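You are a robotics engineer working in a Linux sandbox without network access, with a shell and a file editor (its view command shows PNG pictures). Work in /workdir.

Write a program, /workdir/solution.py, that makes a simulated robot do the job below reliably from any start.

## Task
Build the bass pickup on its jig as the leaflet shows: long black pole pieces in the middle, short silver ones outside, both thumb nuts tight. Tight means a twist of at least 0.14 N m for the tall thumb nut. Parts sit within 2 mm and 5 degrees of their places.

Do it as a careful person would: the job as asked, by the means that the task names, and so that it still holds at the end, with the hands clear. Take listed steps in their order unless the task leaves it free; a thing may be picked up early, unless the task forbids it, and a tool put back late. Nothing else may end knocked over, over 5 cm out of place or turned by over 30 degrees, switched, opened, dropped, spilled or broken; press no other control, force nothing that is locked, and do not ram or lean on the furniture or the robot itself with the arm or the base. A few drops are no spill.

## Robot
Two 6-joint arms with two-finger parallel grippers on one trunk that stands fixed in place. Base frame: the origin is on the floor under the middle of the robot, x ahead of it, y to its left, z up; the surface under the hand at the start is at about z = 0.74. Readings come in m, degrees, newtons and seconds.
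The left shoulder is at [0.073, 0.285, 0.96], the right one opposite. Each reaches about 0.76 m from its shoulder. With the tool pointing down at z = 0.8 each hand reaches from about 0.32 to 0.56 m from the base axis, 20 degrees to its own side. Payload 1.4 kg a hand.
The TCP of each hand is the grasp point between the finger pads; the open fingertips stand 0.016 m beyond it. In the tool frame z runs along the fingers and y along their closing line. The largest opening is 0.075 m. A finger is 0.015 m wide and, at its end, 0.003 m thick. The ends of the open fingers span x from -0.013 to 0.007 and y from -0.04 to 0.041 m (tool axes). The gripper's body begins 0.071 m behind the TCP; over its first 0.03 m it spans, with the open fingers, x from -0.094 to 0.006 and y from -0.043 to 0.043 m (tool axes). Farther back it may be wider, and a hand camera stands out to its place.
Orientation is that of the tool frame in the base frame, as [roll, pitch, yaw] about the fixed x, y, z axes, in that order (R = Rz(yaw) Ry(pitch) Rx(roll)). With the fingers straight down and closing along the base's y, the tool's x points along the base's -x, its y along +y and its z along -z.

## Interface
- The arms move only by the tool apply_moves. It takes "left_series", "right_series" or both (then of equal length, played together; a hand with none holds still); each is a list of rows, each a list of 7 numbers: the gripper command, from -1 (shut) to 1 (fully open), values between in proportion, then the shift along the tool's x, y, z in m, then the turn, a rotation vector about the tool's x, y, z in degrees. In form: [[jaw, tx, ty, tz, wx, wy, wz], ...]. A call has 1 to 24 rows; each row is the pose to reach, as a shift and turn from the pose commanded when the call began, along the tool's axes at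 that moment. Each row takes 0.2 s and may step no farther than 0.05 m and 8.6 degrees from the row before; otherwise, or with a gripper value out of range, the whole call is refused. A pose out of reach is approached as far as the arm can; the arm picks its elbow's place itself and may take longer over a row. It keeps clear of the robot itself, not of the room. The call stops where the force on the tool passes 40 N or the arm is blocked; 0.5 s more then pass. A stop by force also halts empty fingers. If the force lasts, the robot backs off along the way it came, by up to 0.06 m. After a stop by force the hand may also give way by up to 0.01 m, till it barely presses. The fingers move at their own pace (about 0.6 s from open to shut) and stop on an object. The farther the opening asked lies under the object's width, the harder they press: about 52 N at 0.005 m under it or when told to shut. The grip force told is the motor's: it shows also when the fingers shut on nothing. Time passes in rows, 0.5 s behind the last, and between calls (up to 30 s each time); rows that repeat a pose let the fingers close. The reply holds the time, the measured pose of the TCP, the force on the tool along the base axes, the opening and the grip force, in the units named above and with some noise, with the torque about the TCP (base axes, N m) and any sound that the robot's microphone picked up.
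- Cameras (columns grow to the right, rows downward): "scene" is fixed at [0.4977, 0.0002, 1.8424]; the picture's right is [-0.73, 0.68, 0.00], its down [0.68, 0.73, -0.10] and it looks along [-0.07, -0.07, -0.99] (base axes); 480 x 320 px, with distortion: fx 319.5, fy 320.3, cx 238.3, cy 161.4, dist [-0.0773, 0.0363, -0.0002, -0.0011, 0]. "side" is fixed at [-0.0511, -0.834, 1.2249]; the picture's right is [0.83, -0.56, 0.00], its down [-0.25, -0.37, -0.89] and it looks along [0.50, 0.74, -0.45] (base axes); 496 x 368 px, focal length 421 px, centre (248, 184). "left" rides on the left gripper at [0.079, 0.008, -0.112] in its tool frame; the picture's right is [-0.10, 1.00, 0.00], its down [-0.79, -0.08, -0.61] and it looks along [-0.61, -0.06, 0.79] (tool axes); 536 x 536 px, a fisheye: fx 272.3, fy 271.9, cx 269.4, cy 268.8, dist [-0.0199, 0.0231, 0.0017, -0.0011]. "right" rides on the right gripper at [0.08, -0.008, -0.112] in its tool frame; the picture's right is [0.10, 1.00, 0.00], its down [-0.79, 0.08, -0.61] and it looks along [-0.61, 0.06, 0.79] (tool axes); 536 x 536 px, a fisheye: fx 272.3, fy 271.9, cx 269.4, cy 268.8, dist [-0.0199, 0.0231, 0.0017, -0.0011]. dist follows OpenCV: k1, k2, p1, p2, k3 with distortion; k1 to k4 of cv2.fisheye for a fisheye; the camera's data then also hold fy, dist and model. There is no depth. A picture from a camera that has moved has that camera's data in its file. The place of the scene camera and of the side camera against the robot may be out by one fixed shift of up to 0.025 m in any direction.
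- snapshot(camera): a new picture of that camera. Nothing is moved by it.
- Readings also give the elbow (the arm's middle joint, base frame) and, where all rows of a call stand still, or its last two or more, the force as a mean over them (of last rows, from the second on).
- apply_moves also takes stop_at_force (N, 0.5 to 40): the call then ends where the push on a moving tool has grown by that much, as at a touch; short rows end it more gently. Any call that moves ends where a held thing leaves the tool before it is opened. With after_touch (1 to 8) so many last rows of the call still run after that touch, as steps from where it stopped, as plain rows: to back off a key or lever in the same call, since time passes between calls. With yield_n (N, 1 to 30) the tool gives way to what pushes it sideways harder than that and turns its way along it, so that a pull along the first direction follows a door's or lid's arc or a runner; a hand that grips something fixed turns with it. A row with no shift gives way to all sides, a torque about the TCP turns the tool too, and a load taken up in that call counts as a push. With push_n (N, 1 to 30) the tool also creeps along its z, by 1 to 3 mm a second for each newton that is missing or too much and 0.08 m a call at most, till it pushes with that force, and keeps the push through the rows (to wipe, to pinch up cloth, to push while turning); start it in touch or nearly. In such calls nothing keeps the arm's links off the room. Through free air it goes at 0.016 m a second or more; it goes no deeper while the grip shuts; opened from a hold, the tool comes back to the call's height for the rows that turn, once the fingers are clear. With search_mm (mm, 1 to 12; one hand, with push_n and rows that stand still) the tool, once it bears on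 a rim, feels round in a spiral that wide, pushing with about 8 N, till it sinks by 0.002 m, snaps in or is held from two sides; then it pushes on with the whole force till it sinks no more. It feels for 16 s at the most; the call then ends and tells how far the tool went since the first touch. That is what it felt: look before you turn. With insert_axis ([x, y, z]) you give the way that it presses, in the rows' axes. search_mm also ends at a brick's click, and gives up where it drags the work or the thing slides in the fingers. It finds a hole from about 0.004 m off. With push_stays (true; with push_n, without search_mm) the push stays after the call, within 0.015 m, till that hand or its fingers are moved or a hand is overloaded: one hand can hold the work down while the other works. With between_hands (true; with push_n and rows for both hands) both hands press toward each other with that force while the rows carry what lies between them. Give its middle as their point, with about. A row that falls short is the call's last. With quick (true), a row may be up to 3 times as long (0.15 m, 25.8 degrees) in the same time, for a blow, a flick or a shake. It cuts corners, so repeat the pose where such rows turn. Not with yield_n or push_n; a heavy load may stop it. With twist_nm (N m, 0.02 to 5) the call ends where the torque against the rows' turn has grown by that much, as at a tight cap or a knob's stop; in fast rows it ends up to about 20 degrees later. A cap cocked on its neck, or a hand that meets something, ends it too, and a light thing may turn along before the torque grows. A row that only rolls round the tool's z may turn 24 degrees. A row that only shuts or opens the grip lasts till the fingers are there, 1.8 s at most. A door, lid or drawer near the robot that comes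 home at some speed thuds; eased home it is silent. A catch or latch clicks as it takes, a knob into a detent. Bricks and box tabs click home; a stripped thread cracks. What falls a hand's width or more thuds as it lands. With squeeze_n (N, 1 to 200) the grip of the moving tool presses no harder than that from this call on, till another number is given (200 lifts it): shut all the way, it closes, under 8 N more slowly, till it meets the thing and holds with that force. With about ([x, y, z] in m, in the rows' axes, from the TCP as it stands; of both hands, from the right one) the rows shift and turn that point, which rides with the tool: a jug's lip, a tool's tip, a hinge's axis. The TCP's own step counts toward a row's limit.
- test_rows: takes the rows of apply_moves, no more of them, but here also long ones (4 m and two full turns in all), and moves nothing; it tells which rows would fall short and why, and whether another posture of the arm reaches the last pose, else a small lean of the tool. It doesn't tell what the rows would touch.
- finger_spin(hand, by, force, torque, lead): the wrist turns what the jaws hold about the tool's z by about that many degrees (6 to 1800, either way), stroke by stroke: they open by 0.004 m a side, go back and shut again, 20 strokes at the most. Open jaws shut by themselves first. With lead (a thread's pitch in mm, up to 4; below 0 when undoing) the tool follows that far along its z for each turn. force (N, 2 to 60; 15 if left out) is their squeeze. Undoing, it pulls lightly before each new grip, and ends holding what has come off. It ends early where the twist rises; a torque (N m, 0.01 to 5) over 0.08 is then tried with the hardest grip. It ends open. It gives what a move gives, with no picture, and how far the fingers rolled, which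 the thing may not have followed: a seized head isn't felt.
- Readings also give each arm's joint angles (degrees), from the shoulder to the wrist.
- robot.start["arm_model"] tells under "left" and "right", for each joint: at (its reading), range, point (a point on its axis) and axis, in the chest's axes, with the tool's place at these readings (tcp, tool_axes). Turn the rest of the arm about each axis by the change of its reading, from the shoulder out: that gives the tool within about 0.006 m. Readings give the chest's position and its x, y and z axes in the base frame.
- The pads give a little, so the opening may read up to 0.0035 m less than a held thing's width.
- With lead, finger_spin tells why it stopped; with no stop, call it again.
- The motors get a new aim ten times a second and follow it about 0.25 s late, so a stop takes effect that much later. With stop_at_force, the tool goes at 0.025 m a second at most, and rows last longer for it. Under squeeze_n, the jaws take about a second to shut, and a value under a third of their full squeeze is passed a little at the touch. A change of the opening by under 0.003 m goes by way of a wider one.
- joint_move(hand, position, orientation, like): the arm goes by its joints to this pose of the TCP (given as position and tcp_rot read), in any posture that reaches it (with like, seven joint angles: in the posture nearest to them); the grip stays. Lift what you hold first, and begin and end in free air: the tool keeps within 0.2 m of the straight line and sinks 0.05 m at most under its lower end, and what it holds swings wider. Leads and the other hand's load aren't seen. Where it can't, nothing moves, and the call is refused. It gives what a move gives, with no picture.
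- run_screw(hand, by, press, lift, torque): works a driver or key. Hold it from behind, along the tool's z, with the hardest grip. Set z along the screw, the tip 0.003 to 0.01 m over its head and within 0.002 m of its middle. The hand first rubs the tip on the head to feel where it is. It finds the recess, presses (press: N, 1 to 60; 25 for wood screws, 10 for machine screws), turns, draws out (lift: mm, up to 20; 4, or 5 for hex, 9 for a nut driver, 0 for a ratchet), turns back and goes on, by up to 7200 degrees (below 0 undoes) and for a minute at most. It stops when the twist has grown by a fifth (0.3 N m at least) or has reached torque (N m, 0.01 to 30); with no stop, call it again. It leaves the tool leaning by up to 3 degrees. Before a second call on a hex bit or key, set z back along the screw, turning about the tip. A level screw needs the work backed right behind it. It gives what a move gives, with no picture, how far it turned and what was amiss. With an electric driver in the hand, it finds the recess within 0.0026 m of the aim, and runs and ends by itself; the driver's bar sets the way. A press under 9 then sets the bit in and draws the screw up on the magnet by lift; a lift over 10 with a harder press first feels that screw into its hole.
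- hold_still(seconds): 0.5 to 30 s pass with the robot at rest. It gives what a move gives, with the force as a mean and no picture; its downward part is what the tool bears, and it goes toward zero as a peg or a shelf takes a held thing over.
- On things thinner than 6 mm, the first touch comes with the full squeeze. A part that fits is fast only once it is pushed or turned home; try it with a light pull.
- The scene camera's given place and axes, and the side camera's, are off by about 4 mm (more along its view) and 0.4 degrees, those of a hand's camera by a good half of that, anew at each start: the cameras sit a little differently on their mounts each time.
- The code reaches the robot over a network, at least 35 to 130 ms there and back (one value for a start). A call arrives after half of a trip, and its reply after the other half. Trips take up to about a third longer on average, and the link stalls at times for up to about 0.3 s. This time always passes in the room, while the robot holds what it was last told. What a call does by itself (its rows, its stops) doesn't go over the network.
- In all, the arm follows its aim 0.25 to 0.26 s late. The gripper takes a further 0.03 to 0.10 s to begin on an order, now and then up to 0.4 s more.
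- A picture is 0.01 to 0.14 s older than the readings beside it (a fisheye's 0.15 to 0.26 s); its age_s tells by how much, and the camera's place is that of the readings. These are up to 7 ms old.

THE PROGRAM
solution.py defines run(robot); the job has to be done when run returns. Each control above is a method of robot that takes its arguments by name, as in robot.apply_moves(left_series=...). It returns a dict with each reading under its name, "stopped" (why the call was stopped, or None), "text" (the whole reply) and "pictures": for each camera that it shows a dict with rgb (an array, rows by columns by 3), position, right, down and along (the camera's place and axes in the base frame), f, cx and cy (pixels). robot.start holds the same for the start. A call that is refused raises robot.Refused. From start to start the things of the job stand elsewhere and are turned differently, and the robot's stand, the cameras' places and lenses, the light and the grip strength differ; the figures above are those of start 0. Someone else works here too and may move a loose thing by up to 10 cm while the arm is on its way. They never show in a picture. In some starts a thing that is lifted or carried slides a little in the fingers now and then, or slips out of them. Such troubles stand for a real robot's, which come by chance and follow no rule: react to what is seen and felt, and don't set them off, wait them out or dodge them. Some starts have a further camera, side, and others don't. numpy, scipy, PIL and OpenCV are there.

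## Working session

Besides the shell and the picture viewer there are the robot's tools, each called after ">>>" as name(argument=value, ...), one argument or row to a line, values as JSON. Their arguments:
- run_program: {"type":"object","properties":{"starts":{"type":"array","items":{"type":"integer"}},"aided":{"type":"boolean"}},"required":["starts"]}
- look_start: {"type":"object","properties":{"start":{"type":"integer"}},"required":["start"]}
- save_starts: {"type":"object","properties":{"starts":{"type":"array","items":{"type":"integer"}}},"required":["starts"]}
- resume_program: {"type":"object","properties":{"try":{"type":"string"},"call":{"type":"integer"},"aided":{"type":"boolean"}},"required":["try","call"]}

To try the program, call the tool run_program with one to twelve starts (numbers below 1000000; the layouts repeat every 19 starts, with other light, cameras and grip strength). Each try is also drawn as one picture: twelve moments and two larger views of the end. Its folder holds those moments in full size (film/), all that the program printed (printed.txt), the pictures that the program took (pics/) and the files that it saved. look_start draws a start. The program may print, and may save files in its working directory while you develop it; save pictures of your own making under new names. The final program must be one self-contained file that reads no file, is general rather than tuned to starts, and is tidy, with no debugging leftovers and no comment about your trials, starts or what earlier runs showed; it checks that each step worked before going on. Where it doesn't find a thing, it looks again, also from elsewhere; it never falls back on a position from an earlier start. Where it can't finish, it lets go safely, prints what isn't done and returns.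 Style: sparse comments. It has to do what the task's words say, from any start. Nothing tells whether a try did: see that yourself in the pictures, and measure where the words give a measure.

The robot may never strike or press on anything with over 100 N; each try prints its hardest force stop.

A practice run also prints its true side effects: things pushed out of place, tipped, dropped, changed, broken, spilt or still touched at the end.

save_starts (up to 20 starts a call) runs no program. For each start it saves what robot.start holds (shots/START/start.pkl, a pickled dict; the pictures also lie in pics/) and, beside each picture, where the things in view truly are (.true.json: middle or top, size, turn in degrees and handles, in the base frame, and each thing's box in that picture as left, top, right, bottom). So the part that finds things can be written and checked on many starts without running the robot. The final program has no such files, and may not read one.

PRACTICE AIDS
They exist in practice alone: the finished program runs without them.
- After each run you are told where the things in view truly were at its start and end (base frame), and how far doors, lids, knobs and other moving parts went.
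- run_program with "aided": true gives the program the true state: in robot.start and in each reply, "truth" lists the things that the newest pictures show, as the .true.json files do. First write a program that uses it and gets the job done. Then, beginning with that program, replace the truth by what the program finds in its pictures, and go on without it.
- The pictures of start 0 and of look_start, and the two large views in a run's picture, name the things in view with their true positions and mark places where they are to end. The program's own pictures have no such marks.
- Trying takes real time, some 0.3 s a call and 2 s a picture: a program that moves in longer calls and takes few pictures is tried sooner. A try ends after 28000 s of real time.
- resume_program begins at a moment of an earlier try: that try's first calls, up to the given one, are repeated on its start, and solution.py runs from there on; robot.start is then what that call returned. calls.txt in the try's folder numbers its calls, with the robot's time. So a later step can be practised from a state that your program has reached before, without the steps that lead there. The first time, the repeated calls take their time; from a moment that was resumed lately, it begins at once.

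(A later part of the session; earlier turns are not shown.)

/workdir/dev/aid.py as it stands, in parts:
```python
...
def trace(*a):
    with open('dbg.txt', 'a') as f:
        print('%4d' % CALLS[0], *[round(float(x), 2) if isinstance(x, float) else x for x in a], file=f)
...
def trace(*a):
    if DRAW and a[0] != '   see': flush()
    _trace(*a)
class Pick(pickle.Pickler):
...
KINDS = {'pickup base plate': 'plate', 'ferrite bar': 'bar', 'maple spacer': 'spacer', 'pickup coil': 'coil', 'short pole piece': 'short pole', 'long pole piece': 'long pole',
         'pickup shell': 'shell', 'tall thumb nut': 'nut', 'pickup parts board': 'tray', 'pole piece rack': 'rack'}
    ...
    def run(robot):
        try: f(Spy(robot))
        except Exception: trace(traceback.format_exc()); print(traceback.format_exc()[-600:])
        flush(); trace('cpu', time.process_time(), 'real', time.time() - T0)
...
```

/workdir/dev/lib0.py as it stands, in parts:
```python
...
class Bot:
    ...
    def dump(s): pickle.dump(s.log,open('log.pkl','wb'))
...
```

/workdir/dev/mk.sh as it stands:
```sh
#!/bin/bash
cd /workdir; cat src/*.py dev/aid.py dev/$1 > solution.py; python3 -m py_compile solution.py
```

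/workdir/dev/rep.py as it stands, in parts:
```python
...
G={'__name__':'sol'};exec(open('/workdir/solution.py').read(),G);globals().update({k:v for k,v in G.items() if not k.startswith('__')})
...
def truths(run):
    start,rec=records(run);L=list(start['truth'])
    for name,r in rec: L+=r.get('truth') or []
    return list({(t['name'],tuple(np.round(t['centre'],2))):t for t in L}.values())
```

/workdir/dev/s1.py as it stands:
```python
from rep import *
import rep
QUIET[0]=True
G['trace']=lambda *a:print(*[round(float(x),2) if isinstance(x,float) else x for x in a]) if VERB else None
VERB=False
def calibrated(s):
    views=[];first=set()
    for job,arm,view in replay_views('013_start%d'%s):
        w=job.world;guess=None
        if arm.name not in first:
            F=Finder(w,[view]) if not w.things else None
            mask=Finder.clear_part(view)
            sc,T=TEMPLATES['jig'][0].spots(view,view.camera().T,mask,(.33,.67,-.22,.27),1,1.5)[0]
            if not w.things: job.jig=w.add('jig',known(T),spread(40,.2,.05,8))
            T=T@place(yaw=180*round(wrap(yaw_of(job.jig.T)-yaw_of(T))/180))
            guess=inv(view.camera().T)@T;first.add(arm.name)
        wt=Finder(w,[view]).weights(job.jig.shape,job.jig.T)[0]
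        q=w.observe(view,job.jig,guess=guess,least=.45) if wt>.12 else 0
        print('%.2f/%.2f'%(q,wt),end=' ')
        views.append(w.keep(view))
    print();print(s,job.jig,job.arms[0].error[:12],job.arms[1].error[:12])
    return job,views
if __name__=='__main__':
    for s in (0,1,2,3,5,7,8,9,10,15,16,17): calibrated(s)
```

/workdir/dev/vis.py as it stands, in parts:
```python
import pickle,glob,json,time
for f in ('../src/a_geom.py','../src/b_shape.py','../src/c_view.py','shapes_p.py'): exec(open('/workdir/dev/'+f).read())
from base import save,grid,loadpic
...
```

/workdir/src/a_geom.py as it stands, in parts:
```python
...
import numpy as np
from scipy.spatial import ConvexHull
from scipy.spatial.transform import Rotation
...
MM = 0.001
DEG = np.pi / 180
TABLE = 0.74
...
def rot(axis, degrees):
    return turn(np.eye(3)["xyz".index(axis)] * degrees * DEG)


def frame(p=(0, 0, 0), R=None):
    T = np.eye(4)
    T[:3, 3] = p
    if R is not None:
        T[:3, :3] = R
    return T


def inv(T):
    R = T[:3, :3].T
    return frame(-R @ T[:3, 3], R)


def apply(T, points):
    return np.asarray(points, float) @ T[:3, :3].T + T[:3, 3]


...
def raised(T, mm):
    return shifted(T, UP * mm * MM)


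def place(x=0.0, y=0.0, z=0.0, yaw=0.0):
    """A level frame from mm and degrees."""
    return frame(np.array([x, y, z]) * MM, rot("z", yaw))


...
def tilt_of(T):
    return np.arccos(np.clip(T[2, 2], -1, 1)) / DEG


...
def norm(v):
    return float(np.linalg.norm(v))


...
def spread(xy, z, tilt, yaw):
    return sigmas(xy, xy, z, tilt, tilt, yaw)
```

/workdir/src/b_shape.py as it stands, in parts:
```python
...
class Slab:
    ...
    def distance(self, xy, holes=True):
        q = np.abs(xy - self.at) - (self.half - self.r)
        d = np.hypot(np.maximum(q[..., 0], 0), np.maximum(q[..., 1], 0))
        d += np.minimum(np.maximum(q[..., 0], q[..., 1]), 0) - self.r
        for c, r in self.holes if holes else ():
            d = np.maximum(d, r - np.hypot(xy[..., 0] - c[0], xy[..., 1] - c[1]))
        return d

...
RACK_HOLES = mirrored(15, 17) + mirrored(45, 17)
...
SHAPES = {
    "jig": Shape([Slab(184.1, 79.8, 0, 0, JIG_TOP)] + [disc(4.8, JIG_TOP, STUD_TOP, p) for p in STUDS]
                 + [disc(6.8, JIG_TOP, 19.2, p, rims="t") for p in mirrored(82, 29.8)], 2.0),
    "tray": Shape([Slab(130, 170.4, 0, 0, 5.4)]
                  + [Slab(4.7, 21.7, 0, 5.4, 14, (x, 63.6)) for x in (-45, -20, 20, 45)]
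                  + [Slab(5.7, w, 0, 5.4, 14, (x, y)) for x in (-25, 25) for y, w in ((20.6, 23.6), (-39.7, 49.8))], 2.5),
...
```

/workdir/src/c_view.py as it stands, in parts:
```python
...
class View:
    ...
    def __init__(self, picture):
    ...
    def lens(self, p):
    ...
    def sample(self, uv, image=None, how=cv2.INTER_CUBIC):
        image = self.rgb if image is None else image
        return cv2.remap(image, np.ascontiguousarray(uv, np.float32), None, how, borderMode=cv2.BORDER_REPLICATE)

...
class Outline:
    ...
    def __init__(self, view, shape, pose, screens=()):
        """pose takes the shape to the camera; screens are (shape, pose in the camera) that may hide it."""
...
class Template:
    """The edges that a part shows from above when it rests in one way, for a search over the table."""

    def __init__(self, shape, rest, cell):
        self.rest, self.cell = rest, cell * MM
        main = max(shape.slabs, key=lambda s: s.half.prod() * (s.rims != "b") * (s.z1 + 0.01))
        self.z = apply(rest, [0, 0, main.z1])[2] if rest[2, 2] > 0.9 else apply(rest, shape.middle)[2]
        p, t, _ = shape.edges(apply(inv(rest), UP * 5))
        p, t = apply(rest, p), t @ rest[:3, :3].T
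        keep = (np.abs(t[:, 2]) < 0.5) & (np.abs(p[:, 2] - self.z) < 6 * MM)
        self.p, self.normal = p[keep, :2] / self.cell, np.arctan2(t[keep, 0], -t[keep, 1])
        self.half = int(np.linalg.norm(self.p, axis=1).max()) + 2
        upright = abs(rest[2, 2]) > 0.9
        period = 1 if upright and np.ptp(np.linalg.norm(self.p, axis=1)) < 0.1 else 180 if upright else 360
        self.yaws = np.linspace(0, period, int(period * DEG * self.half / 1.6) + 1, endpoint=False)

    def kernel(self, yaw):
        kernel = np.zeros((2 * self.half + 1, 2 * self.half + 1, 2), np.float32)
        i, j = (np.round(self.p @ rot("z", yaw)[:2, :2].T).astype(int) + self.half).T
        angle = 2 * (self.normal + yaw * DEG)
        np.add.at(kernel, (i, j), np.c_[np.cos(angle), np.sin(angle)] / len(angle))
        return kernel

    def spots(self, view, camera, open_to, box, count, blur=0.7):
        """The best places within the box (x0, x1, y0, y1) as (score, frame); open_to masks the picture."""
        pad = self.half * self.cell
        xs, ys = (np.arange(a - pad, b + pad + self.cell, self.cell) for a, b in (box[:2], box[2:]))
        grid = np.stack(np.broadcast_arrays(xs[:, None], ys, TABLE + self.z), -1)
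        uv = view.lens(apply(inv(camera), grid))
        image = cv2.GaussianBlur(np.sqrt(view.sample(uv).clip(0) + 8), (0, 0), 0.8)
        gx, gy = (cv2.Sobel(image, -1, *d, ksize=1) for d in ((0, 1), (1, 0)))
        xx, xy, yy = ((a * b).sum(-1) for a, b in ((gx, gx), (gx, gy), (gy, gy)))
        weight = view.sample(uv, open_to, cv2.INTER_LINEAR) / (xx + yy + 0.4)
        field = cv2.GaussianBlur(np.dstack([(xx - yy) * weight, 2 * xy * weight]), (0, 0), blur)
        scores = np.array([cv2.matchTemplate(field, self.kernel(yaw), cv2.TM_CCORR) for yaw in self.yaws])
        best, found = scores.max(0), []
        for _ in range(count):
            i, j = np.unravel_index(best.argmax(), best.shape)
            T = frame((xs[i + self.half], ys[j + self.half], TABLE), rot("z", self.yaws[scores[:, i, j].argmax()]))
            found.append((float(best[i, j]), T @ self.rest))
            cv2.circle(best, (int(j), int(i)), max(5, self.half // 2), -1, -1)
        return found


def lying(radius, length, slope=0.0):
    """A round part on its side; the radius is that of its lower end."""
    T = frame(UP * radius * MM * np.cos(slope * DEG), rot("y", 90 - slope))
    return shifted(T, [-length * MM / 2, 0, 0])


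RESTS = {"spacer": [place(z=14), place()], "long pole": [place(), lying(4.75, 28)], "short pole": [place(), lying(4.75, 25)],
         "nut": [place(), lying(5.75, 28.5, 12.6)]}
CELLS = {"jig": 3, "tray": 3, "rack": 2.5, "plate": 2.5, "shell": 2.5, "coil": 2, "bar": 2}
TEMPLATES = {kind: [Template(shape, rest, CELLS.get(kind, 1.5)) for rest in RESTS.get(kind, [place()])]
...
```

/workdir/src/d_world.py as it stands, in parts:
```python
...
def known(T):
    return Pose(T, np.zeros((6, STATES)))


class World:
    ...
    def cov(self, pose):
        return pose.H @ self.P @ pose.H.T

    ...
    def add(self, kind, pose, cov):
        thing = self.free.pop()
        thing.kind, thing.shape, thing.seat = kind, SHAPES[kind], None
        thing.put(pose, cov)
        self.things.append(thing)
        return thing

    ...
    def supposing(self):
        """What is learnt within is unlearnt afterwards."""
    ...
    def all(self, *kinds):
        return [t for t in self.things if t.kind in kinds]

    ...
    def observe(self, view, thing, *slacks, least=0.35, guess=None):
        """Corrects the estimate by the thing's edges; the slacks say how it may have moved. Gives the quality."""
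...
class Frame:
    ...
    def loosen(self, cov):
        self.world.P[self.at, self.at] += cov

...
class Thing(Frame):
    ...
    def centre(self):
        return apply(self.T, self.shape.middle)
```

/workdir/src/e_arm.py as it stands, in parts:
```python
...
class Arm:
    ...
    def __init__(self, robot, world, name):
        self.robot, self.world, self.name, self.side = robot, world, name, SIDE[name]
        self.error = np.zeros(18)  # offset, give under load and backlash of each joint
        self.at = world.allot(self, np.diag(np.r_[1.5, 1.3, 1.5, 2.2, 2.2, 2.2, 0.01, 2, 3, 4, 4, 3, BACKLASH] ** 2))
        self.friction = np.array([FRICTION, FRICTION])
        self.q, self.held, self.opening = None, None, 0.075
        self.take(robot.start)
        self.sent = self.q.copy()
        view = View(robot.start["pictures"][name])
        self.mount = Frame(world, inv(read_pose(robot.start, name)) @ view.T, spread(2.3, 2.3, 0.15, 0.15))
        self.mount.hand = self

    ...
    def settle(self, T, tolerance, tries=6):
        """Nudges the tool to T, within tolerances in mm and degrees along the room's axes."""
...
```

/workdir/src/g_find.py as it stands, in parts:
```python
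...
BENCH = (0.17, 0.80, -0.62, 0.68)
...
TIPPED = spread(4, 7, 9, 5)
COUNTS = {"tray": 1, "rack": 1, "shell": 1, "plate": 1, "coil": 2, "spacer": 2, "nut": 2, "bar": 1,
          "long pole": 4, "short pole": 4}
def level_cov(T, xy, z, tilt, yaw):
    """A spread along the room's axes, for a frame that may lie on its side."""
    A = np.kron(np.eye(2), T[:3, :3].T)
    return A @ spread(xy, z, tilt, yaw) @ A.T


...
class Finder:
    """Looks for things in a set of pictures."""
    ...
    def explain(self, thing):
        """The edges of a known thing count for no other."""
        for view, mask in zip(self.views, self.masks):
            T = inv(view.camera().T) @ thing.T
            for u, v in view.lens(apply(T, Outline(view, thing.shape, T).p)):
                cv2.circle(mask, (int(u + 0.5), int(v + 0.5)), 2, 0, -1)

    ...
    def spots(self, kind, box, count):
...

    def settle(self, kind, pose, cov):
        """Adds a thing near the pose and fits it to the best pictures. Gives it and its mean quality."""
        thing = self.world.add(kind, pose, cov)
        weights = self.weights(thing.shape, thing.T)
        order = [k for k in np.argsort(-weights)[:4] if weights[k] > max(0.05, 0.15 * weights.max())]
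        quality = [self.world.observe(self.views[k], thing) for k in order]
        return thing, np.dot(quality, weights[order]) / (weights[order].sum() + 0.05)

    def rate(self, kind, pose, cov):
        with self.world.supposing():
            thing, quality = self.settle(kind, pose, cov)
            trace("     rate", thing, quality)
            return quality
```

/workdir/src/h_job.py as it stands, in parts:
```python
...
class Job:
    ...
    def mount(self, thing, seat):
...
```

```bash
cd /workdir; python3 - <<'E'
s=open('src/g_find.py').read()
s=s[:s.index('    def rate(self')]+'''    def rate(self, kind, pose, cov):
        with self.world.supposing():
            thing, quality = self.settle(kind, pose, cov)
            taken = any(overlap(thing, other) for other in self.world.things if other is not thing)
            trace("     rate", thing, quality, taken, self.colour(thing))
            return quality * (not taken), kind, pose, cov

    def colour(self, thing):
        """The brightness of its top against the table's, and how much warmer it is."""
        slab = max(thing.shape.slabs, key=lambda s: s.half.prod() * (s.z1 + 0.01))
        xy = slab.at + slab.half * np.array(list(itertools.product((-0.5, -0.2, 0.2, 0.5), repeat=2)))
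        points = apply(thing.T, np.c_[xy, np.full(len(xy), slab.z1)]) if tilt_of(thing.T) < 45 else apply(
            thing.T, np.c_[xy / 2, np.linspace(0.2, 0.8, len(xy)) * slab.z1])
        a = np.linspace(0, 2 * np.pi, 40)
        ring = np.vstack([np.c_[thing.centre[:2] + (thing.shape.radius + r) * np.c_[np.cos(a), np.sin(a)], 0 * a + TABLE]
                          for r in (0.02, 0.05, 0.09)])
        found, weights = [], self.weights(thing.shape, thing.T)
        for k in np.argsort(-weights)[:3]:
            view = self.views[k]
            own, table = (view.lens(apply(inv(view.camera().T), p))[None] for p in (points, ring))
            own, table = np.median(view.sample(own)[0], 0), view.sample(table)[0][view.sample(table, self.masks[k])[0] > 0.5]
            if weights[k] > 0.05 and len(table) > 9:
                table = table[np.argsort(np.ptp(table, axis=1) / (table.mean(1) + 1) - table.mean(1) / 500)[:len(table) // 2]]
                ratio = np.log((own.clip(0) + 8) / (np.median(table, 0) + 8))
                found.append((ratio.mean(), ratio[0] - ratio[2]))
        return np.median(found, 0) if found else np.zeros(2)

    def accept(self, options, least):
        quality, *best = max(options, key=lambda option: option[0], default=(0,))
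        if quality > least:
            thing, _ = self.settle(*best)
            self.explain(thing)
            trace("  found", thing, quality)
            return thing

    def find(self, kind, count=1, box=BENCH):
        options = []
        for score, T in self.spots(kind, box, count)[:count + 3]:
            trace("    spot", score)
            options.append(self.rate(kind, known(T), level_cov(T, 3, 0.2, 0.2, 2.5 if kind in CELLS else 5)))
            if kind in LEANING and options[-1][0] < 0.75:
                leaning = self.rate(kind, known(raised(T, 6)), TIPPED)
                options[-1] = leaning if leaning[0] > options[-1][0] + 0.06 else options[-1]
        found = []
        while len(found) < count and (thing := self.accept(options, 0.5)):
            found.append(thing)
            options = [self.rate(*option[1:]) for option in options if option[0] > 0.5] if len(found) < count else []
        return found

    def search_rack(self, rack):
        for hole in RACK_HOLES:
            pose = rack.pose @ place(*hole, 5)
            self.accept([self.rate(kind, pose, spread(0.5, 0.2, 1, 0.1)) for kind in ("long pole", "short pole")], 0.45)


def overlap(a, b):
    """Whether the first thing lies where the second is."""
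    high = a.shape.high
    p = apply(inv(b.T) @ a.T, np.array([(x, 0, z) for x in (-0.6, 0, 0.6) for z in (0.3, 0.7)]) * high)
    holes = b.kind == "rack"
    inside = [(s.distance(p[:, :2], holes) < 0) & (p[:, 2] > s.z0) & (p[:, 2] < s.z1) for s in b.shape.slabs]
    return np.any(inside, 0).mean() > 0.4
'''
s=s.replace('COUNTS =','LEANING = ("plate", "bar", "coil", "shell")\nCOUNTS =')
open('src/g_find.py','w').write(s)
s=open('src/e_arm.py').read()
s=s.replace("self.error = np.zeros(18)  #","self.error = np.r_[np.zeros(7), -1.2, -2.2, -4.5, np.zeros(8)]  #")
open('src/e_arm.py','w').write(s)
E
cd dev; ./mk.sh d1.py; cat > s2.py <<'E'
import s1
from s1 import *
def survey(s):
    job,views=calibrated(s);s1.VERB=True;t0=time.time()
    F=Finder(job.world,views)
    for kind,n in COUNTS.items():
        n-=len(job.world.all(kind))
        print(kind,n,round(time.time()-t0))
        if n>0: F.find(kind,n)
        if kind=='rack': F.search_rack(job.world.all('rack')[0])
    s1.VERB=False
    for t in truths('013_start%d'%s):
        k=KINDS[t['name']];c=[x for x in job.world.all(k)];d=min([norm(x.centre-t['centre']) for x in c]+[9])
        print('TRUTH',k,t['centre'],t['tilt'],round(d*1e3,1))
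    print('TIME',time.time()-t0)
if __name__=='__main__':
    for s in sys.argv[1:]: survey(int(s))
E
time python3 s2.py 8 | cut -c1-120
```

```text
0.73/0.24 0.63/0.76 0.82/0.29 0.00/0.00 0.00/0.08 0.00/0.00 0.77/0.29 0.72/0.73 0.75/0.67 0.80/0.45 0.00/0.00 0.77/0.13 
8 jig(553,-7,-0.0,92,0.1) [-2.43 -0.03  0.44  1.76  1.24 -0.13  0.    1.44 -3.65 -8.62  1.76  0.  ] [ 1.69  0.06 -1.7  -
tray 1 1
    spot 1.5
     rate tray(587,223,-0.4,95,0.8) 0.62 False [-0.74  0.47]
    spot 0.5
     rate tray(586,225,-0.3,95,0.8) 0.62 False [-0.74  0.47]
    spot 0.48
     rate tray(576,-200,0.0,126,0.0) 0.19 False [-0.28  0.15]
    spot 0.45
     rate tray(627,225,-0.1,94,0.1) 0.26 False [-0.58  0.48]
  found tray(587,223,-0.4,95,0.8) 0.62
rack 1 20
    spot 1.0
     rate rack(536,-229,-0.1,127,0.3) 0.66 False [-0.67  0.38]
    spot 0.63
     rate rack(416,-87,-0.1,4,0.0) 0.33 False [ 0.23 -0.08]
    spot 0.55
     rate rack(388,-97,0.1,4,0.2) 0.17 False [ 0.21 -0.09]
    spot 0.41
     rate rack(390,-88,-0.1,4,0.1) 0.33 False [ 0.25 -0.09]
  found rack(536,-229,-0.1,127,0.3) 0.66
     rate long pole(559,-230,4.4,127,0.1) 0.6 False [-1.41  0.06]
     rate short pole(559,-230,5.0,127,1.2) 0.61 False [-1.41  0.02]
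  found short pole(559,-230,5.0,127,1.3) 0.61
     rate long pole(531,-250,4.8,127,1.0) 0.45 False [0.08 0.03]
     rate short pole(532,-250,4.6,127,0.6) 0.54 False [0.13 0.01]
  found short pole(532,-250,4.6,127,0.6) 0.54
     rate long pole(540,-206,4.7,127,1.4) 0.41 False [0.07 0.02]
     rate short pole(541,-206,4.6,127,0.5) 0.57 False [0.11 0.01]
  found short pole(541,-206,4.6,127,0.3) 0.57
     rate long pole(514,-227,4.8,127,0.6) 0.59 False [-1.3  -0.02]
     rate short pole(514,-227,5.0,127,1.5) 0.55 False [-1.27 -0.06]
  found long pole(514,-227,4.8,127,0.6) 0.59
     rate long pole(575,-254,4.3,127,2.2) 0.39 False [0.03 0.02]
     rate short pole(577,-254,4.3,127,0.4) 0.51 False [0.04 0.02]
  found short pole(577,-254,4.3,127,0.4) 0.51
     rate long pole(550,-274,4.3,127,0.2) 0.63 False [-1.28 -0.01]
     rate short pole(550,-275,4.9,127,1.7) 0.6 False [-1.27 -0.02]
  found long pole(550,-274,4.3,127,0.2) 0.63
     rate long pole(523,-182,5.0,127,0.3) 0.3 False [-0.54  0.36]
     rate short pole(523,-182,5.0,127,0.3) 0.29 False [-0.53  0.39]
     rate long pole(495,-202,4.9,127,2.0) 0.41 False [ 0.16 -0.06]
     rate short pole(496,-203,5.0,127,1.1) 0.57 False [ 0.23 -0.15]
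  found short pole(496,-203,5.0,127,1.1) 0.57
shell 1 46
    spot 1.44
     rate shell(402,-87,0.6,4,0.2) 0.74 False [-0.1   0.07]
     rate shell(402,-87,1.9,4,0.6) 0.75 False [-0.1   0.09]
    spot 0.52
     rate shell(363,-89,0.3,4,0.2) 0.28 False [0.1  0.04]
     rate shell(382,-88,1.7,4,0.7) 0.37 False [0.21 0.09]
    spot 0.42
     rate shell(438,-87,0.0,0,0.0) 0.26 False [ 0.12 -0.04]
     rate shell(421,-86,1.5,4,0.7) 0.41 False [ 0.21 -0.09]
    spot 0.37
     rate shell(328,130,0.0,41,0.0) 0.13 False [-0.13  0.08]
     rate shell(328,130,6.0,41,0.0) 0.2 False [-0.35  0.15]
  found shell(402,-87,0.6,4,0.2) 0.74
plate 1 69
    spot 1.11
     rate plate(306,182,0.4,95,0.3) 0.71 False [ 0.33 -0.15]
     rate plate(305,182,2.7,95,0.4) 0.72 False [ 0.33 -0.15]
    spot 0.4
     rate plate(310,145,0.0,92,0.0) 0.2 False [ 0.31 -0.1 ]
     rate plate(310,145,6.0,92,0.0) 0.24 False [ 0.3 -0.1]
    spot 0.32
     rate plate(732,286,0.0,82,0.0) 0.18 False [-1.05  0.35]
     rate plate(732,286,6.0,82,0.0) 0.25 False [-1.17  0.67]
    spot 0.28
     rate plate(793,-183,0.0,104,0.0) 0.22 False [0.11 0.07]
     rate plate(803,-189,6.4,103,9.8) 0.27 False [-0.15  0.36]
  found plate(306,182,0.4,95,0.3) 0.71
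coil 2 91
    spot 1.29
     rate coil(731,269,-0.4,86,0.1) 0.54 False [-1.22  0.17]
     rate coil(732,269,-2.3,86,1.0) 0.57 False [-1.19  0.11]
    spot 1.28
     rate coil(341,112,0.3,42,0.2) 0.64 False [-0.77  0.14]
     rate coil(340,112,0.3,42,1.6) 0.68 False [-0.75  0.11]
    spot 0.48
     rate coil(793,-186,0.0,101,0.0) 0.22 False [-0.32  0.52]
     rate coil(797,-187,-12.0,100,33.5) 0.54 False [0.01 0.17]
    spot 0.41
     rate coil(785,-67,0.0,68,0.0) 0.22 False [-0.42  0.52]
     rate coil(782,-51,4.1,75,21.6) 0.34 False [-0.49  0.51]
    spot 0.39
     rate coil(636,-277,0.0,128,0.0) 0.11 False [-0.4   0.23]
     rate coil(638,-278,-0.2,153,20.0) 0.2 False [-0.57  0.83]
  found coil(340,112,0.3,42,0.2) 0.64
     rate coil(731,269,-0.5,86,0.1) 0.54 False [-1.22  0.17]
     rate coil(340,112,0.2,42,0.1) 0.66 True [-0.77  0.14]
     rate coil(798,-189,-12.2,99,33.5) 0.54 False [0.02 0.14]
  found coil(731,269,-0.5,86,0.1) 0.54
spacer 2 118
    spot 0.88
     rate spacer(688,-2,0.1,132,0.0) 0.23 False [-0.02 -0.01]
    spot 0.88
     rate spacer(672,16,14.0,131,0.0) 0.25 False [-0.06 -0.01]
    spot 0.87
     rate spacer(683,15,0.0,55,0.0) 0.28 False [-0.28  0.  ]
    spot 0.85
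     rate spacer(675,3,14.0,55,0.0) 0.27 False [-0.04  0.  ]
    spot 0.83
     rate spacer(688,7,0.0,174,0.0) 0.19 False [-0.22  0.  ]
nut 2 154
    spot 1.34
     rate nut(637,-277,-0.6,0,0.1) 0.69 False [-0.47  0.93]
    spot 1.08
     rate nut(550,-410,-0.3,0,0.0) 0.69 False [-0.12  0.4 ]
    spot 0.96
     rate nut(805,-193,5.7,101,77.4) 0.25 False [-0.29  0.49]
    spot 0.94
     rate nut(668,23,5.6,-62,77.4) 0.21 False [-0.88 -0.01]
    spot 0.81
     rate nut(637,-277,-0.6,-0,0.2) 0.69 False [-0.47  0.93]
  found nut(637,-277,-0.6,0,0.1) 0.69
     rate nut(637,-277,-0.4,0,0.1) 0.71 True [-0.47  0.93]
     rate nut(550,-410,-0.2,0,0.0) 0.69 False [-0.12  0.44]
     rate nut(637,-277,-0.4,-0,0.2) 0.71 True [-0.47  0.93]
  found nut(550,-410,-0.2,0,0.0) 0.69
bar 1 177
    spot 0.8
     rate bar(619,260,-0.0,152,0.0) 0.33 True [-0.49 -0.02]
     rate bar(613,255,13.3,147,14.3) 0.68 False [-0.24 -0.02]
    spot 0.61
     rate bar(802,28,-0.0,78,0.1) 0.29 False [-0.1   0.17]
     rate bar(797,26,3.3,80,2.8) 0.32 False [-0.1   0.17]
    spot 0.6
     rate bar(804,10,0.1,78,0.1) 0.23 False [-0.07  0.14]
     rate bar(801,9,2.4,73,20.0) 0.26 False [-0.06  0.13]
    spot 0.6
     rate bar(389,655,0.0,2,0.2) 0.35 False [-0.64  0.65]
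     rate bar(389,641,16.7,2,38.5) 0.65 False [-0.79  0.43]
  found bar(613,256,13.2,146,14.5) 0.68
long pole 2 193
    spot 1.45
     rate long pole(693,-9,4.6,-49,90.0) 0.27 False [-0.06 -0.01]
    spot 1.37
     rate long pole(700,6,4.8,-3,90.0) 0.24 False [-0.06 -0.02]
    spot 1.26
     rate long pole(778,-215,4.8,-81,90.0) 0.45 False [0.07 0.03]
    spot 1.26
     rate long pole(675,3,4.7,-124,90.0) 0.3 False [-0.1  -0.01]
    spot 1.23
     rate long pole(675,3,4.7,-123,90.0) 0.28 False [-0.11 -0.01]
short pole -1 214
TRUTH plate [0.311, 0.167, 0.749] 0 15.8
TRUTH bar [0.621, 0.228, 0.757] 15 29.5
TRUTH spacer [0.529, 0.227, 0.757] 0 9000.0
TRUTH coil [0.343, 0.096, 0.746] 0 16.4
TRUTH spacer [0.531, 0.162, 0.757] 0 9000.0
TRUTH coil [0.74, 0.236, 0.746] 0 34.5
TRUTH short pole [0.485, -0.224, 0.757] 0 24.4
TRUTH long pole [0.502, -0.249, 0.759] 0 26.2
TRUTH long pole [0.536, -0.298, 0.759] 0 28.3
TRUTH short pole [0.519, -0.273, 0.757] 0 27.0
TRUTH short pole [0.53, -0.229, 0.757] 0 20.9
TRUTH long pole [0.675, -0.022, 0.754] 0 259.6
TRUTH long pole [0.547, -0.254, 0.759] 0 20.2
TRUTH short pole [0.564, -0.279, 0.757] 0 29.0
TRUTH shell [0.395, -0.105, 0.751] 0 19.0
TRUTH nut [0.623, -0.305, 0.754] 0 31.0
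TIME 214.47402501106262
real	3m41.799s
user	3m47.299s
sys	0m1.049s
```

```bash
cd /workdir/dev; cat > s3.py <<'E'
import s1,cProfile,pstats
from s1 import *
job,views=calibrated(8)
def f():
    F=Finder(job.world,views)
    for k in ('tray','coil'): F.find(k,1)
cProfile.run('f()','/tmp/prof');pstats.Stats('/tmp/prof').sort_stats('tottime').print_stats(14)
E
python3 s3.py | cut -c1-150 | tail -22; nproc; python3 -c "import cv2,numpy;print(cv2.__version__,numpy.__version__)"
```

```text
         1548831 function calls in 34.970 seconds

   Ordered by: internal time
   List reduced from 304 to 14 due to restriction <14>

   ncalls  tottime  percall  cumtime  percall filename:lineno(function)
     1573   23.767    0.015   23.767    0.015 {matchTemplate}
    48294    1.438    0.000    1.438    0.000 {method 'reduce' of 'numpy.ufunc' objects}
      772    1.139    0.001    1.139    0.001 {remap}
      575    0.764    0.001    1.094    0.002 <string>:269(blocks)
     6127    0.691    0.000    2.002    0.000 <string>:164(blocks)
     1874    0.375    0.000    0.442    0.000 <string>:331(lens)
      939    0.353    0.000    3.710    0.004 <string>:212(edges)
   148650    0.321    0.000    0.321    0.000 {built-in method numpy.array}
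       46    0.286    0.006    1.390    0.030 <string>:401(search)
     1573    0.283    0.000    1.045    0.001 <string>:499(kernel)
    13395    0.265    0.000    0.478    0.000 <string>:148(flanks)
     1573    0.238    0.000    0.238    0.000 {method 'at' of 'numpy.ufunc' objects}
     2434    0.227    0.000    0.227    0.000 <string>:123(distance)


2
4.12.0 2.3.5
```

```bash
cd /workdir; python3 - <<'E'
s=open('src/c_view.py').read()
a=s.index('    def kernel(self, yaw):');b=s.index('def lying(')
s=s[:a]+'''    def field(self, view, mask, xs, ys):
        """The picture's edge directions on a grid at the template's height, and how well it shows each cell."""
        camera = view.camera().T
        grid = np.stack(np.broadcast_arrays(xs[:, None], ys, TABLE + self.z), -1)
        p = apply(inv(camera), grid).astype(np.float32)
        uv = view.lens(p)
        image = cv2.GaussianBlur(np.sqrt(view.sample(uv, how=cv2.INTER_LINEAR) + 8), (0, 0), 0.8)
        gx, gy = (cv2.Sobel(image, -1, *d, ksize=1) for d in ((0, 1), (1, 0)))
        xx, xy, yy = (cv2.transform(a * b, np.ones((1, 3))) for a, b in ((gx, gx), (gx, gy), (gy, gy)))
        near = 0.25 ** 2 / np.einsum("ijk,ijk->ij", p, p)
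        weight = view.sample(uv, mask, cv2.INTER_LINEAR) * near ** 3 * ((camera[2, 3] - TABLE) / 0.25) ** 3
        return (xx - yy + 2j * xy) / (xx + yy + 0.4) * weight, weight

    def spots(self, views, masks, box, count, blur=0.7):
        """The best places within the box (x0, x1, y0, y1), as (score, frame)."""
        pad = self.half * self.cell
        xs, ys = (np.arange(a - pad, b + pad + self.cell, self.cell) for a, b in (box[:2], box[2:]))
        size = fft.next_fast_len(len(xs)), fft.next_fast_len(len(ys))
        field, weight = np.zeros(size, np.complex64), np.full(size, 0.01, np.float32)
        for view, mask in zip(views, masks):
            camera = view.camera().T
            i, j = (np.flatnonzero(np.abs(axis - camera[k, 3]) < 1.3 * (camera[2, 3] - TABLE) + 0.05)
                    for k, axis in enumerate((xs, ys)))
            if min(len(i), len(j)) > 4:
                f, w = self.field(view, mask, xs[i], ys[j])
                field[i[0]:i[-1] + 1, j[0]:j[-1] + 1] += f
                weight[i[0]:i[-1] + 1, j[0]:j[-1] + 1] += w
        spectrum = ndimage.fourier_gaussian(fft.fft2(field / weight), blur)
        best, turned = np.full(size, -1, np.float32), np.zeros(size, np.float32)
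        for yaw in self.yaws:
            kernel = np.zeros(size, np.complex64)
            i, j = np.round(self.p @ rot("z", yaw)[:2, :2].T).astype(int).T
            np.add.at(kernel, (-i, -j), np.exp(-2j * (self.normal + yaw * DEG)) / len(i))
            score = fft.ifft2(spectrum * fft.fft2(kernel)).real
            turned[score > best] = yaw
            best = np.maximum(best, score)
        inner = np.s_[self.half:len(xs) - self.half, self.half:len(ys) - self.half]
        best, turned, found = best[inner].copy(), turned[inner], []
        for _ in range(count):
            i, j = np.unravel_index(best.argmax(), best.shape)
            T = frame((xs[i + self.half], ys[j + self.half], TABLE), rot("z", turned[i, j]))
            found.append((float(best[i, j]), T @ self.rest))
            cv2.circle(best, (int(j), int(i)), max(6, self.half // 2), -1, -1)
        return found


'''+s[b:]
s=s.replace('''RESTS = {"spacer": [place(z=14), place()], "long pole"''','''RESTS = {"long pole"''')
s=s.replace('"coil": 2, "bar": 2}','"coil": 2, "bar": 2, "nut": 2}')
open('src/c_view.py','w').write(s)
s=open('src/a_geom.py').read().replace("from scipy.spatial import ConvexHull","from scipy import fft, ndimage\nfrom scipy.spatial import ConvexHull");open('src/a_geom.py','w').write(s)
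s=open('src/g_find.py').read()
a=s.index('    def spots(self');b=s.index('    def settle(')
s=s[:a]+s[b:]
s=s.replace('''        for score, T in self.spots(kind, box, count)[:count + 3]:
''','''        for score, T in sum((template.spots(self.views, self.masks, box, count + 2) for template in TEMPLATES[kind]), []):
''')
s=s.replace('''for kind in ("long pole", "short pole")], 0.45)
''','''for kind in ("long pole", "short pole")], 0.45)

    def search_tray(self, tray):
        for x in (32.5, -32.5):
            self.accept([self.rate("spacer", tray.pose @ place(x, y, 14), spread(1.5, 0.3, 0.5, 2)) for y in (63.6,)], 0.4)
''')
s=s.replace("                options[-1] = leaning","                options[-1] = leaning")
s=s.replace("if kind in LEANING and options[-1][0] < 0.75:","if kind in LEANING and options[-1][0] < 0.62:")
s=s.replace('''            trace("     rate", thing, quality, taken, self.colour(thing))
            return quality * (not taken), kind, pose, cov''','''            low, high, coldest, warmest = TONES.get(kind, (-9, 9, -9, 9))
            bright, warm = self.colour(thing)
            rests = apply(thing.T, thing.shape.rims[:, :3])[:, 2].min() > TABLE - 0.004 and abs(
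                tilt_of(thing.T) - tilt_of(pose.T)) < 32
            trace("     rate", thing, quality, taken, rests, bright, warm)
            return quality * (not taken and rests and low < bright < high and coldest < warm < warmest), kind, pose, cov''')
s=s.replace('COUNTS =','''# Bounds on a part's brightness and warmth against the table's, as logarithms.
TONES = {"long pole": (-9, -0.6, -9, 0.25), "short pole": (-0.6, 9, -9, 0.25)}
COUNTS =''')
open('src/g_find.py','w').write(s)
s=open('src/c_view.py').read()
s=s.replace("180 if upright else 360","180 if upright else 360").replace("def __init__(self, shape, rest, cell):","def __init__(self, shape, rest, cell, period):")
a=s.index("        upright = abs(rest");b=s.index("        self.yaws = ")
s=s[:a]+s[b:]
a=s.index("RESTS = ")
s=s[:a]+'''def templates(kind):
    shape = SHAPES[kind]
    if "pole" in kind:
        return [Template(shape, place(), 1.5, 1), Template(shape, lying(4.75, shape.high[2] / MM), 1.5, 180)]
    if kind == "nut":
        return [Template(shape, place(), 1.5, 1), Template(shape, lying(5.75, 28.5, 12.6), 2, 360)]
    return [Template(shape, place(), float(np.clip(shape.high[0] / 0.025, 1.5, 3)), 360 if kind == "tray" else 180)]


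TEMPLATES = {kind: templates(kind) for kind in SHAPES}
'''
s=s.replace("keep = (np.abs(t[:, 2]) < 0.5) & (np.abs(p[:, 2] - self.z) < 6 * MM)","keep = (np.abs(t[:, 2]) < 0.5) & (np.abs(p[:, 2] - self.z) < 9 * MM)")
open('src/c_view.py','w').write(s)
s=open('src/g_find.py').read()
s=s.replace("2.5 if kind in CELLS else 5","3")
open('src/g_find.py','w').write(s)
s=open('dev/s1.py').read()
s=s.replace("spots(view,view.camera().T,mask,","spots([view],[mask],")
open('dev/s1.py','w').write(s)
s=open('dev/s2.py').read()
s=s.replace("        if kind=='rack'","        if kind=='tray': F.search_tray(job.world.all('tray')[0])\n        if kind=='rack'")
s=s.replace("""        print('TRUTH',k,t['centre'],t['tilt'],round(d*1e3,1))
""","""        if d>.04 or t['tilt']: print('TRUTH',k,t['centre'],t['tilt'],round(d*1e3,1))
    print('COUNT',s,{k:len(job.world.all(k)) for k in COUNTS if len(job.world.all(k))!=COUNTS[k]})
    pickle.dump([(t.kind,t.T) for t in job.world.things],open('/tmp/found%d.pkl'%s,'wb'))
""")
open('dev/s2.py','w').write(s)
E
cd dev; ./mk.sh d1.py; (python3 s2.py 0 1 2 3 5 7 > /tmp/sa.txt 2>&1 &  python3 s2.py 8 9 10 15 16 17 > /tmp/sb.txt 2>&1; wait); cat /tmp/sa.txt /tmp/sb.txt | grep -E "TRUTH|COUNT|TIME|Error|line"
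```

```text
TRUTH plate [0.33, -0.014, 0.757] 7 8.4
TRUTH short pole [0.405, -0.171, 0.752] 0 141.4
TRUTH nut [0.423, -0.515, 0.754] 0 170.7
COUNT 0 {'nut': 1, 'short pole': 3}
TIME 47.819010972976685
COUNT 1 {}
TIME 46.501140832901
TRUTH plate [0.36, 0.251, 0.759] 17 7.1
TRUTH bar [0.387, 0.016, 0.743] 0 9000.0
TRUTH coil [0.34, 0.265, 0.746] 0 145.4
TRUTH long pole [0.384, -0.277, 0.759] 0 46.7
  File "/workdir/dev/s2.py", line 20, in <module>
  File "/workdir/dev/s2.py", line 14, in survey
KeyError: 'leaflet'
TRUTH bar [0.621, 0.228, 0.757] 15 473.9
TRUTH long pole [0.675, -0.022, 0.754] 0 236.3
COUNT 8 {'long pole': 3}
TIME 47.42487812042236
TRUTH bar [0.426, 0.195, 0.743] 0 622.7
TRUTH long pole [0.525, -0.196, 0.754] 0 217.8
TRUTH long pole [0.385, -0.089, 0.759] 0 54.3
COUNT 9 {'long pole': 2}
TIME 51.744590520858765
  File "/workdir/dev/s2.py", line 20, in <module>
  File "/workdir/dev/s2.py", line 11, in survey
IndexError: list index out of range
```

```bash
cd /workdir/dev; python3 - <<'E'
from rep import *
for s in (0,1,2,3,5,7,8,9,10,15,16,17):
    for t in truths('013_start%d'%s):
        if t['name'] not in KINDS: print(s,{k:v for k,v in t.items() if k!='box'})
E
awk '/^0 jig/,/COUNT/' /tmp/sa.txt | sed -n '/^nut/,$p' | grep -v spot | cut -c1-100 | head -50; tail -16 /tmp/sb.txt | cut -c1-100
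```

```text
2 {'name': 'leaflet', 'centre': [0.83, 0.053, 0.873], 'size': [0.42, 0.193, 0.265], 'yaw': -99.0, 'tilt': 0, 'foot_top_z': [0.74, 1.005]}
5 {'name': 'leaflet', 'centre': [0.773, 0.035, 0.873], 'size': [0.42, 0.193, 0.265], 'yaw': -88.0, 'tilt': 0, 'foot_top_z': [0.74, 1.005]}
nut 2 35
     rate nut(412,-526,-0.0,-0,0.1) 0.48 False True 0.25017056 0.32966018
     rate nut(590,-482,-0.2,0,0.1) 0.71 False True -0.28201124 0.8804909
     rate nut(719,-157,0.0,0,0.0) 0.27 False True -0.057689056 0.30533913
     rate nut(413,-500,0.0,0,0.0) 0.21 False True -0.459108 0.2402203
     rate nut(536,558,5.6,0,77.4) 0.2 False True -1.316415 0.053474784
     rate nut(412,-522,5.6,81,77.4) 0.14 False True -0.40960595 0.057856545
     rate nut(494,574,5.6,180,77.4) 0.17 False True -0.6835096 0.6551469
     rate nut(374,564,5.6,180,77.4) 0.2 False True -1.1173847 0.25829762
  found nut(590,-482,-0.2,0,0.1) 0.71
     rate nut(590,-482,-0.2,-0,0.1) 0.71 True True -0.28512266 0.88015133
bar 1 40
     rate bar(607,-44,-0.5,53,0.0) 0.56 False True -0.29930726 -0.032646358
     rate bar(607,-44,-1.7,53,0.7) 0.61 False True -0.3019499 -0.02706337
     rate bar(699,-232,0.0,83,0.1) 0.39 False True 0.18884803 0.049393162
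     rate bar(698,-232,1.2,84,1.9) 0.44 False True 0.18741004 0.05070813
     rate bar(703,-196,-0.0,83,0.0) 0.41 False True 0.1446467 0.055255547
     rate bar(705,-196,-2.0,83,0.9) 0.42 False True 0.15377504 0.054686144
  found bar(607,-44,-0.5,53,0.0) 0.56
long pole 0 44
short pole 1 44
     rate short pole(700,-244,0.0,0,0.0) 0.3 False True -0.60016346 0.43236834
     rate short pole(553,548,0.0,0,0.0) 0.15 False True -1.5294328 0.09618533
     rate short pole(713,-118,-0.0,-0,0.0) 0.3 False True -0.58798844 0.46655133
     rate short pole(253,566,4.8,-180,90.0) 0.43 False True -2.4240596 0.3388772
     rate short pole(284,565,4.8,173,90.0) 0.43 False True -1.2641157 0.1517123
     rate short pole(260,566,4.8,-176,90.0) 0.4 False True -2.3900144 0.34893036
TRUTH plate [0.33, -0.014, 0.757] 7 8.4
TRUTH short pole [0.405, -0.171, 0.752] 0 141.4
TRUTH nut [0.423, -0.515, 0.754] 0 170.7
COUNT 0 {'nut': 1, 'short pole': 3}
  found spacer(515,233,14.2,97,0.5) 0.64
rack 1 7
    spot 0.48
     rate rack(429,-180,0.1,84,0.1) 0.47 False True -0.6480066 0.3520385
    spot 0.36
     rate rack(582,-162,0.1,75,0.1) 0.3 False True 0.23766692 0.05993636
    spot 0.25
     rate rack(358,11,0.0,148,0.0) 0.2 False True 0.057633024 0.7902806
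Traceback (most recent call last):
  File "/workdir/dev/s2.py", line 20, in <module>
    for s in sys.argv[1:]: survey(int(s))
                           ~~~~~~^^^^^^^^
  File "/workdir/dev/s2.py", line 11, in survey
    if kind=='rack': F.search_rack(job.world.all('rack')[0])
                                   ~~~~~~~~~~~~~~~~~~~~~^^^
IndexError: list index out of range
```

```bash
cd /workdir/dev; cat > s4.py <<'E'
import s1
from s1 import *
def procrustes(A,B):
    a,b=A.mean(0),B.mean(0);H=(A-a).T@(B-b);ang=np.arctan2(H[0,1]-H[1,0],H[0,0]+H[1,1]);R=rot('z',ang/DEG)
    return frame((*(b-R[:2,:2]@a),TABLE),R)
out={}
for s in map(int,sys.argv[1:]):
    info=[]
    orig=G['World'].keep
    def keep(w,view):
        arm=[o for o in w.owners if isinstance(o,Arm) and view.camera().H[:,o.at].any()][0]
        info.append((arm.name,arm.q.copy(),arm.error[12:].copy(),arm.mount.local.copy(),view.T.copy()));return orig(w,view)
    G['World'].keep=keep;job,views=calibrated(s);G['World'].keep=orig;w=job.world
    tr=[t for t in truths('013_start%d'%s) if t['name'] in KINDS]
    P=np.array([t['centre'][:2] for t in tr if 'pole' in t['name'] and t['foot_top_z'][0]>.743]);yaw=[t['yaw'] for t in tr if 'pole' in t['name'] and t['foot_top_z'][0]>.743][0]
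    H=np.array(RACK_HOLES)*MM;R=rot('z',yaw)[:2,:2];c=P.mean(0)
    for _ in range(3): k=np.argmin(np.linalg.norm((P-c)[:,None]-(H@R.T)[None],axis=2),1);c=(P-H[k]@R.T).mean(0)
    L=[('rack',procrustes(H[k],P))]
    for t in tr:
        k=KINDS[t['name']]
        if t['tilt']==0 and k!='rack' and k!='tray': L.append((k,frame((*t['centre'][:2],t['foot_top_z'][0]),rot('z',t['yaw']+90*(k=='spacer')))))
    L.sort(key=lambda x:['shell','rack','plate','coil','nut','spacer','bar','long pole','short pole'].index(x[0]))
    for cam in w.cameras: cam.loosen(spread(1.5,1.5,.4,.4))
    things=[w.add(k,known(T),spread(.35,.1,.05,.3)) for k,T in L]
    F=Finder(w,views);F.find('tray');things=things[:2]+w.all('tray')+things[2:]
    n=np.zeros(len(views))
    for rnd in range(2):
      for t in things+[job.jig]*rnd:
        if 'pole' in t.kind: continue
        wt=F.weights(t.shape,t.T)
        for k in np.argsort(-wt):
            if wt[k]>.06:
                q=w.observe(views[k],t,least=.5);n[k]+=q>.5
    out[s]=[(*i,v.camera().T,w.cov(v.camera())) for i,v in zip(info,views)]
    print('RES',s,job.jig,n,np.array([np.sqrt(np.trace(o[-1][:3,:3]))*1e3 for o in out[s]]).round(1))
    pickle.dump(out[s],open('/tmp/cams%d.pkl'%s,'wb'))
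E
(python3 s4.py 0 1 2 3 5 7 > /tmp/sa.txt 2>&1 &  python3 s4.py 8 9 10 15 16 17 > /tmp/sb.txt 2>&1; wait); cat /tmp/sa.txt /tmp/sb.txt | grep -E "RES|Error|line"
```

```text
RES 0 jig(500,-81,0.5,90,0.1) [15.  5. 13. 10.  2. 10. 10. 15.  5. 11.  6.  5.  5.  5.] [0.5 0.6 0.4 0.5 1.7 0.8 0.8 0.4 0.8 0.4 0.5 0.8 1.2 1. ]
RES 1 jig(450,-30,0.7,90,0.1) [21.  9. 17.  8.  6. 11. 12. 11.  6. 11.  7.  4.  8.  9.] [0.4 0.4 0.3 0.5 0.9 0.7 0.6 0.7 0.5 0.4 0.8 1.5 0.7 0.7]
RES 2 jig(500,-30,0.5,90,0.1) [13.  5. 11.  9.  2.  9.  8. 15.  7. 15.  5.  6.  7.  9.] [0.6 0.6 0.4 0.5 1.8 1.1 1.1 0.5 0.7 0.3 0.5 0.9 0.9 0.7]
RES 3 jig(550,120,0.6,90,0.1) [17.  8. 19. 19. 13.  9.  9. 15. 11. 11.  4.  4.  4.] [0.5 0.4 0.3 0.3 0.5 0.7 0.8 0.5 0.3 0.5 1.7 1.4 2.1]
RES 5 jig(450,-30,0.6,90,0.2) [13.  6. 13.  4.  4. 13. 12. 18.  4. 13.  7.  5.  5.  6.] [0.5 0.7 0.3 1.1 1.1 0.7 0.6 0.5 1.1 0.4 0.7 1.1 1.1 1.2]
RES 7 jig(450,120,0.4,90,0.1) [ 7.  3.  5.  6. 10.  3.  8. 17.  9.  0.  0.  4.  8.] [0.6 0.9 0.6 0.5 0.7 1.1 0.6 0.5 0.5 2.8 2.8 1.2 0.8]
RES 8 jig(551,-30,0.7,90,0.1) [15.  7.  9.  6.  7. 12. 15. 13. 15.  7.  4.  3.  6.] [0.4 0.4 0.5 1.  0.9 0.7 0.4 0.3 0.3 0.5 1.5 1.1 0.9]
RES 9 jig(500,76,0.7,91,0.0) [ 5.  6.  6.  3.  2.  4.  5. 15.  2.  4.  3.  2.  6.  8.] [0.9 1.2 1.  0.6 1.  2.1 1.4 0.6 1.1 0.5 1.2 2.2 1.1 1. ]
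RES 10 jig(500,20,0.4,90,0.1) [20. 11. 15. 10.  6.  9. 12. 11.  4. 15.  4.  1.  9. 10.] [0.4 0.4 0.3 0.4 0.8 0.9 0.7 0.6 0.5 0.3 0.8 2.2 0.8 0.7]
RES 15 jig(450,20,0.4,90,0.1) [21.  4. 14. 11. 10. 11. 10. 15.  4. 15.  4.  2.  7.  6.] [0.4 1.2 0.3 0.4 0.6 0.7 0.8 0.5 0.5 0.3 0.9 2.  1.  1.4]
RES 16 jig(450,20,0.6,90,0.0) [13.  9.  7.  7.  4.  7. 10.  9.  7. 15.  4.  0.  9.  6.] [0.6 0.4 0.4 0.5 1.1 0.9 0.8 0.6 0.5 0.3 0.6 2.8 0.8 1.2]
RES 17 jig(450,-80,0.7,90,0.1) [17.  5.  8.  0. 11.  8.  9.  5.  7.  3.  2.  5.  4.] [0.5 0.6 0.6 2.8 0.9 1.1 0.5 0.6 0.4 0.8 1.3 1.1 1.1]
```

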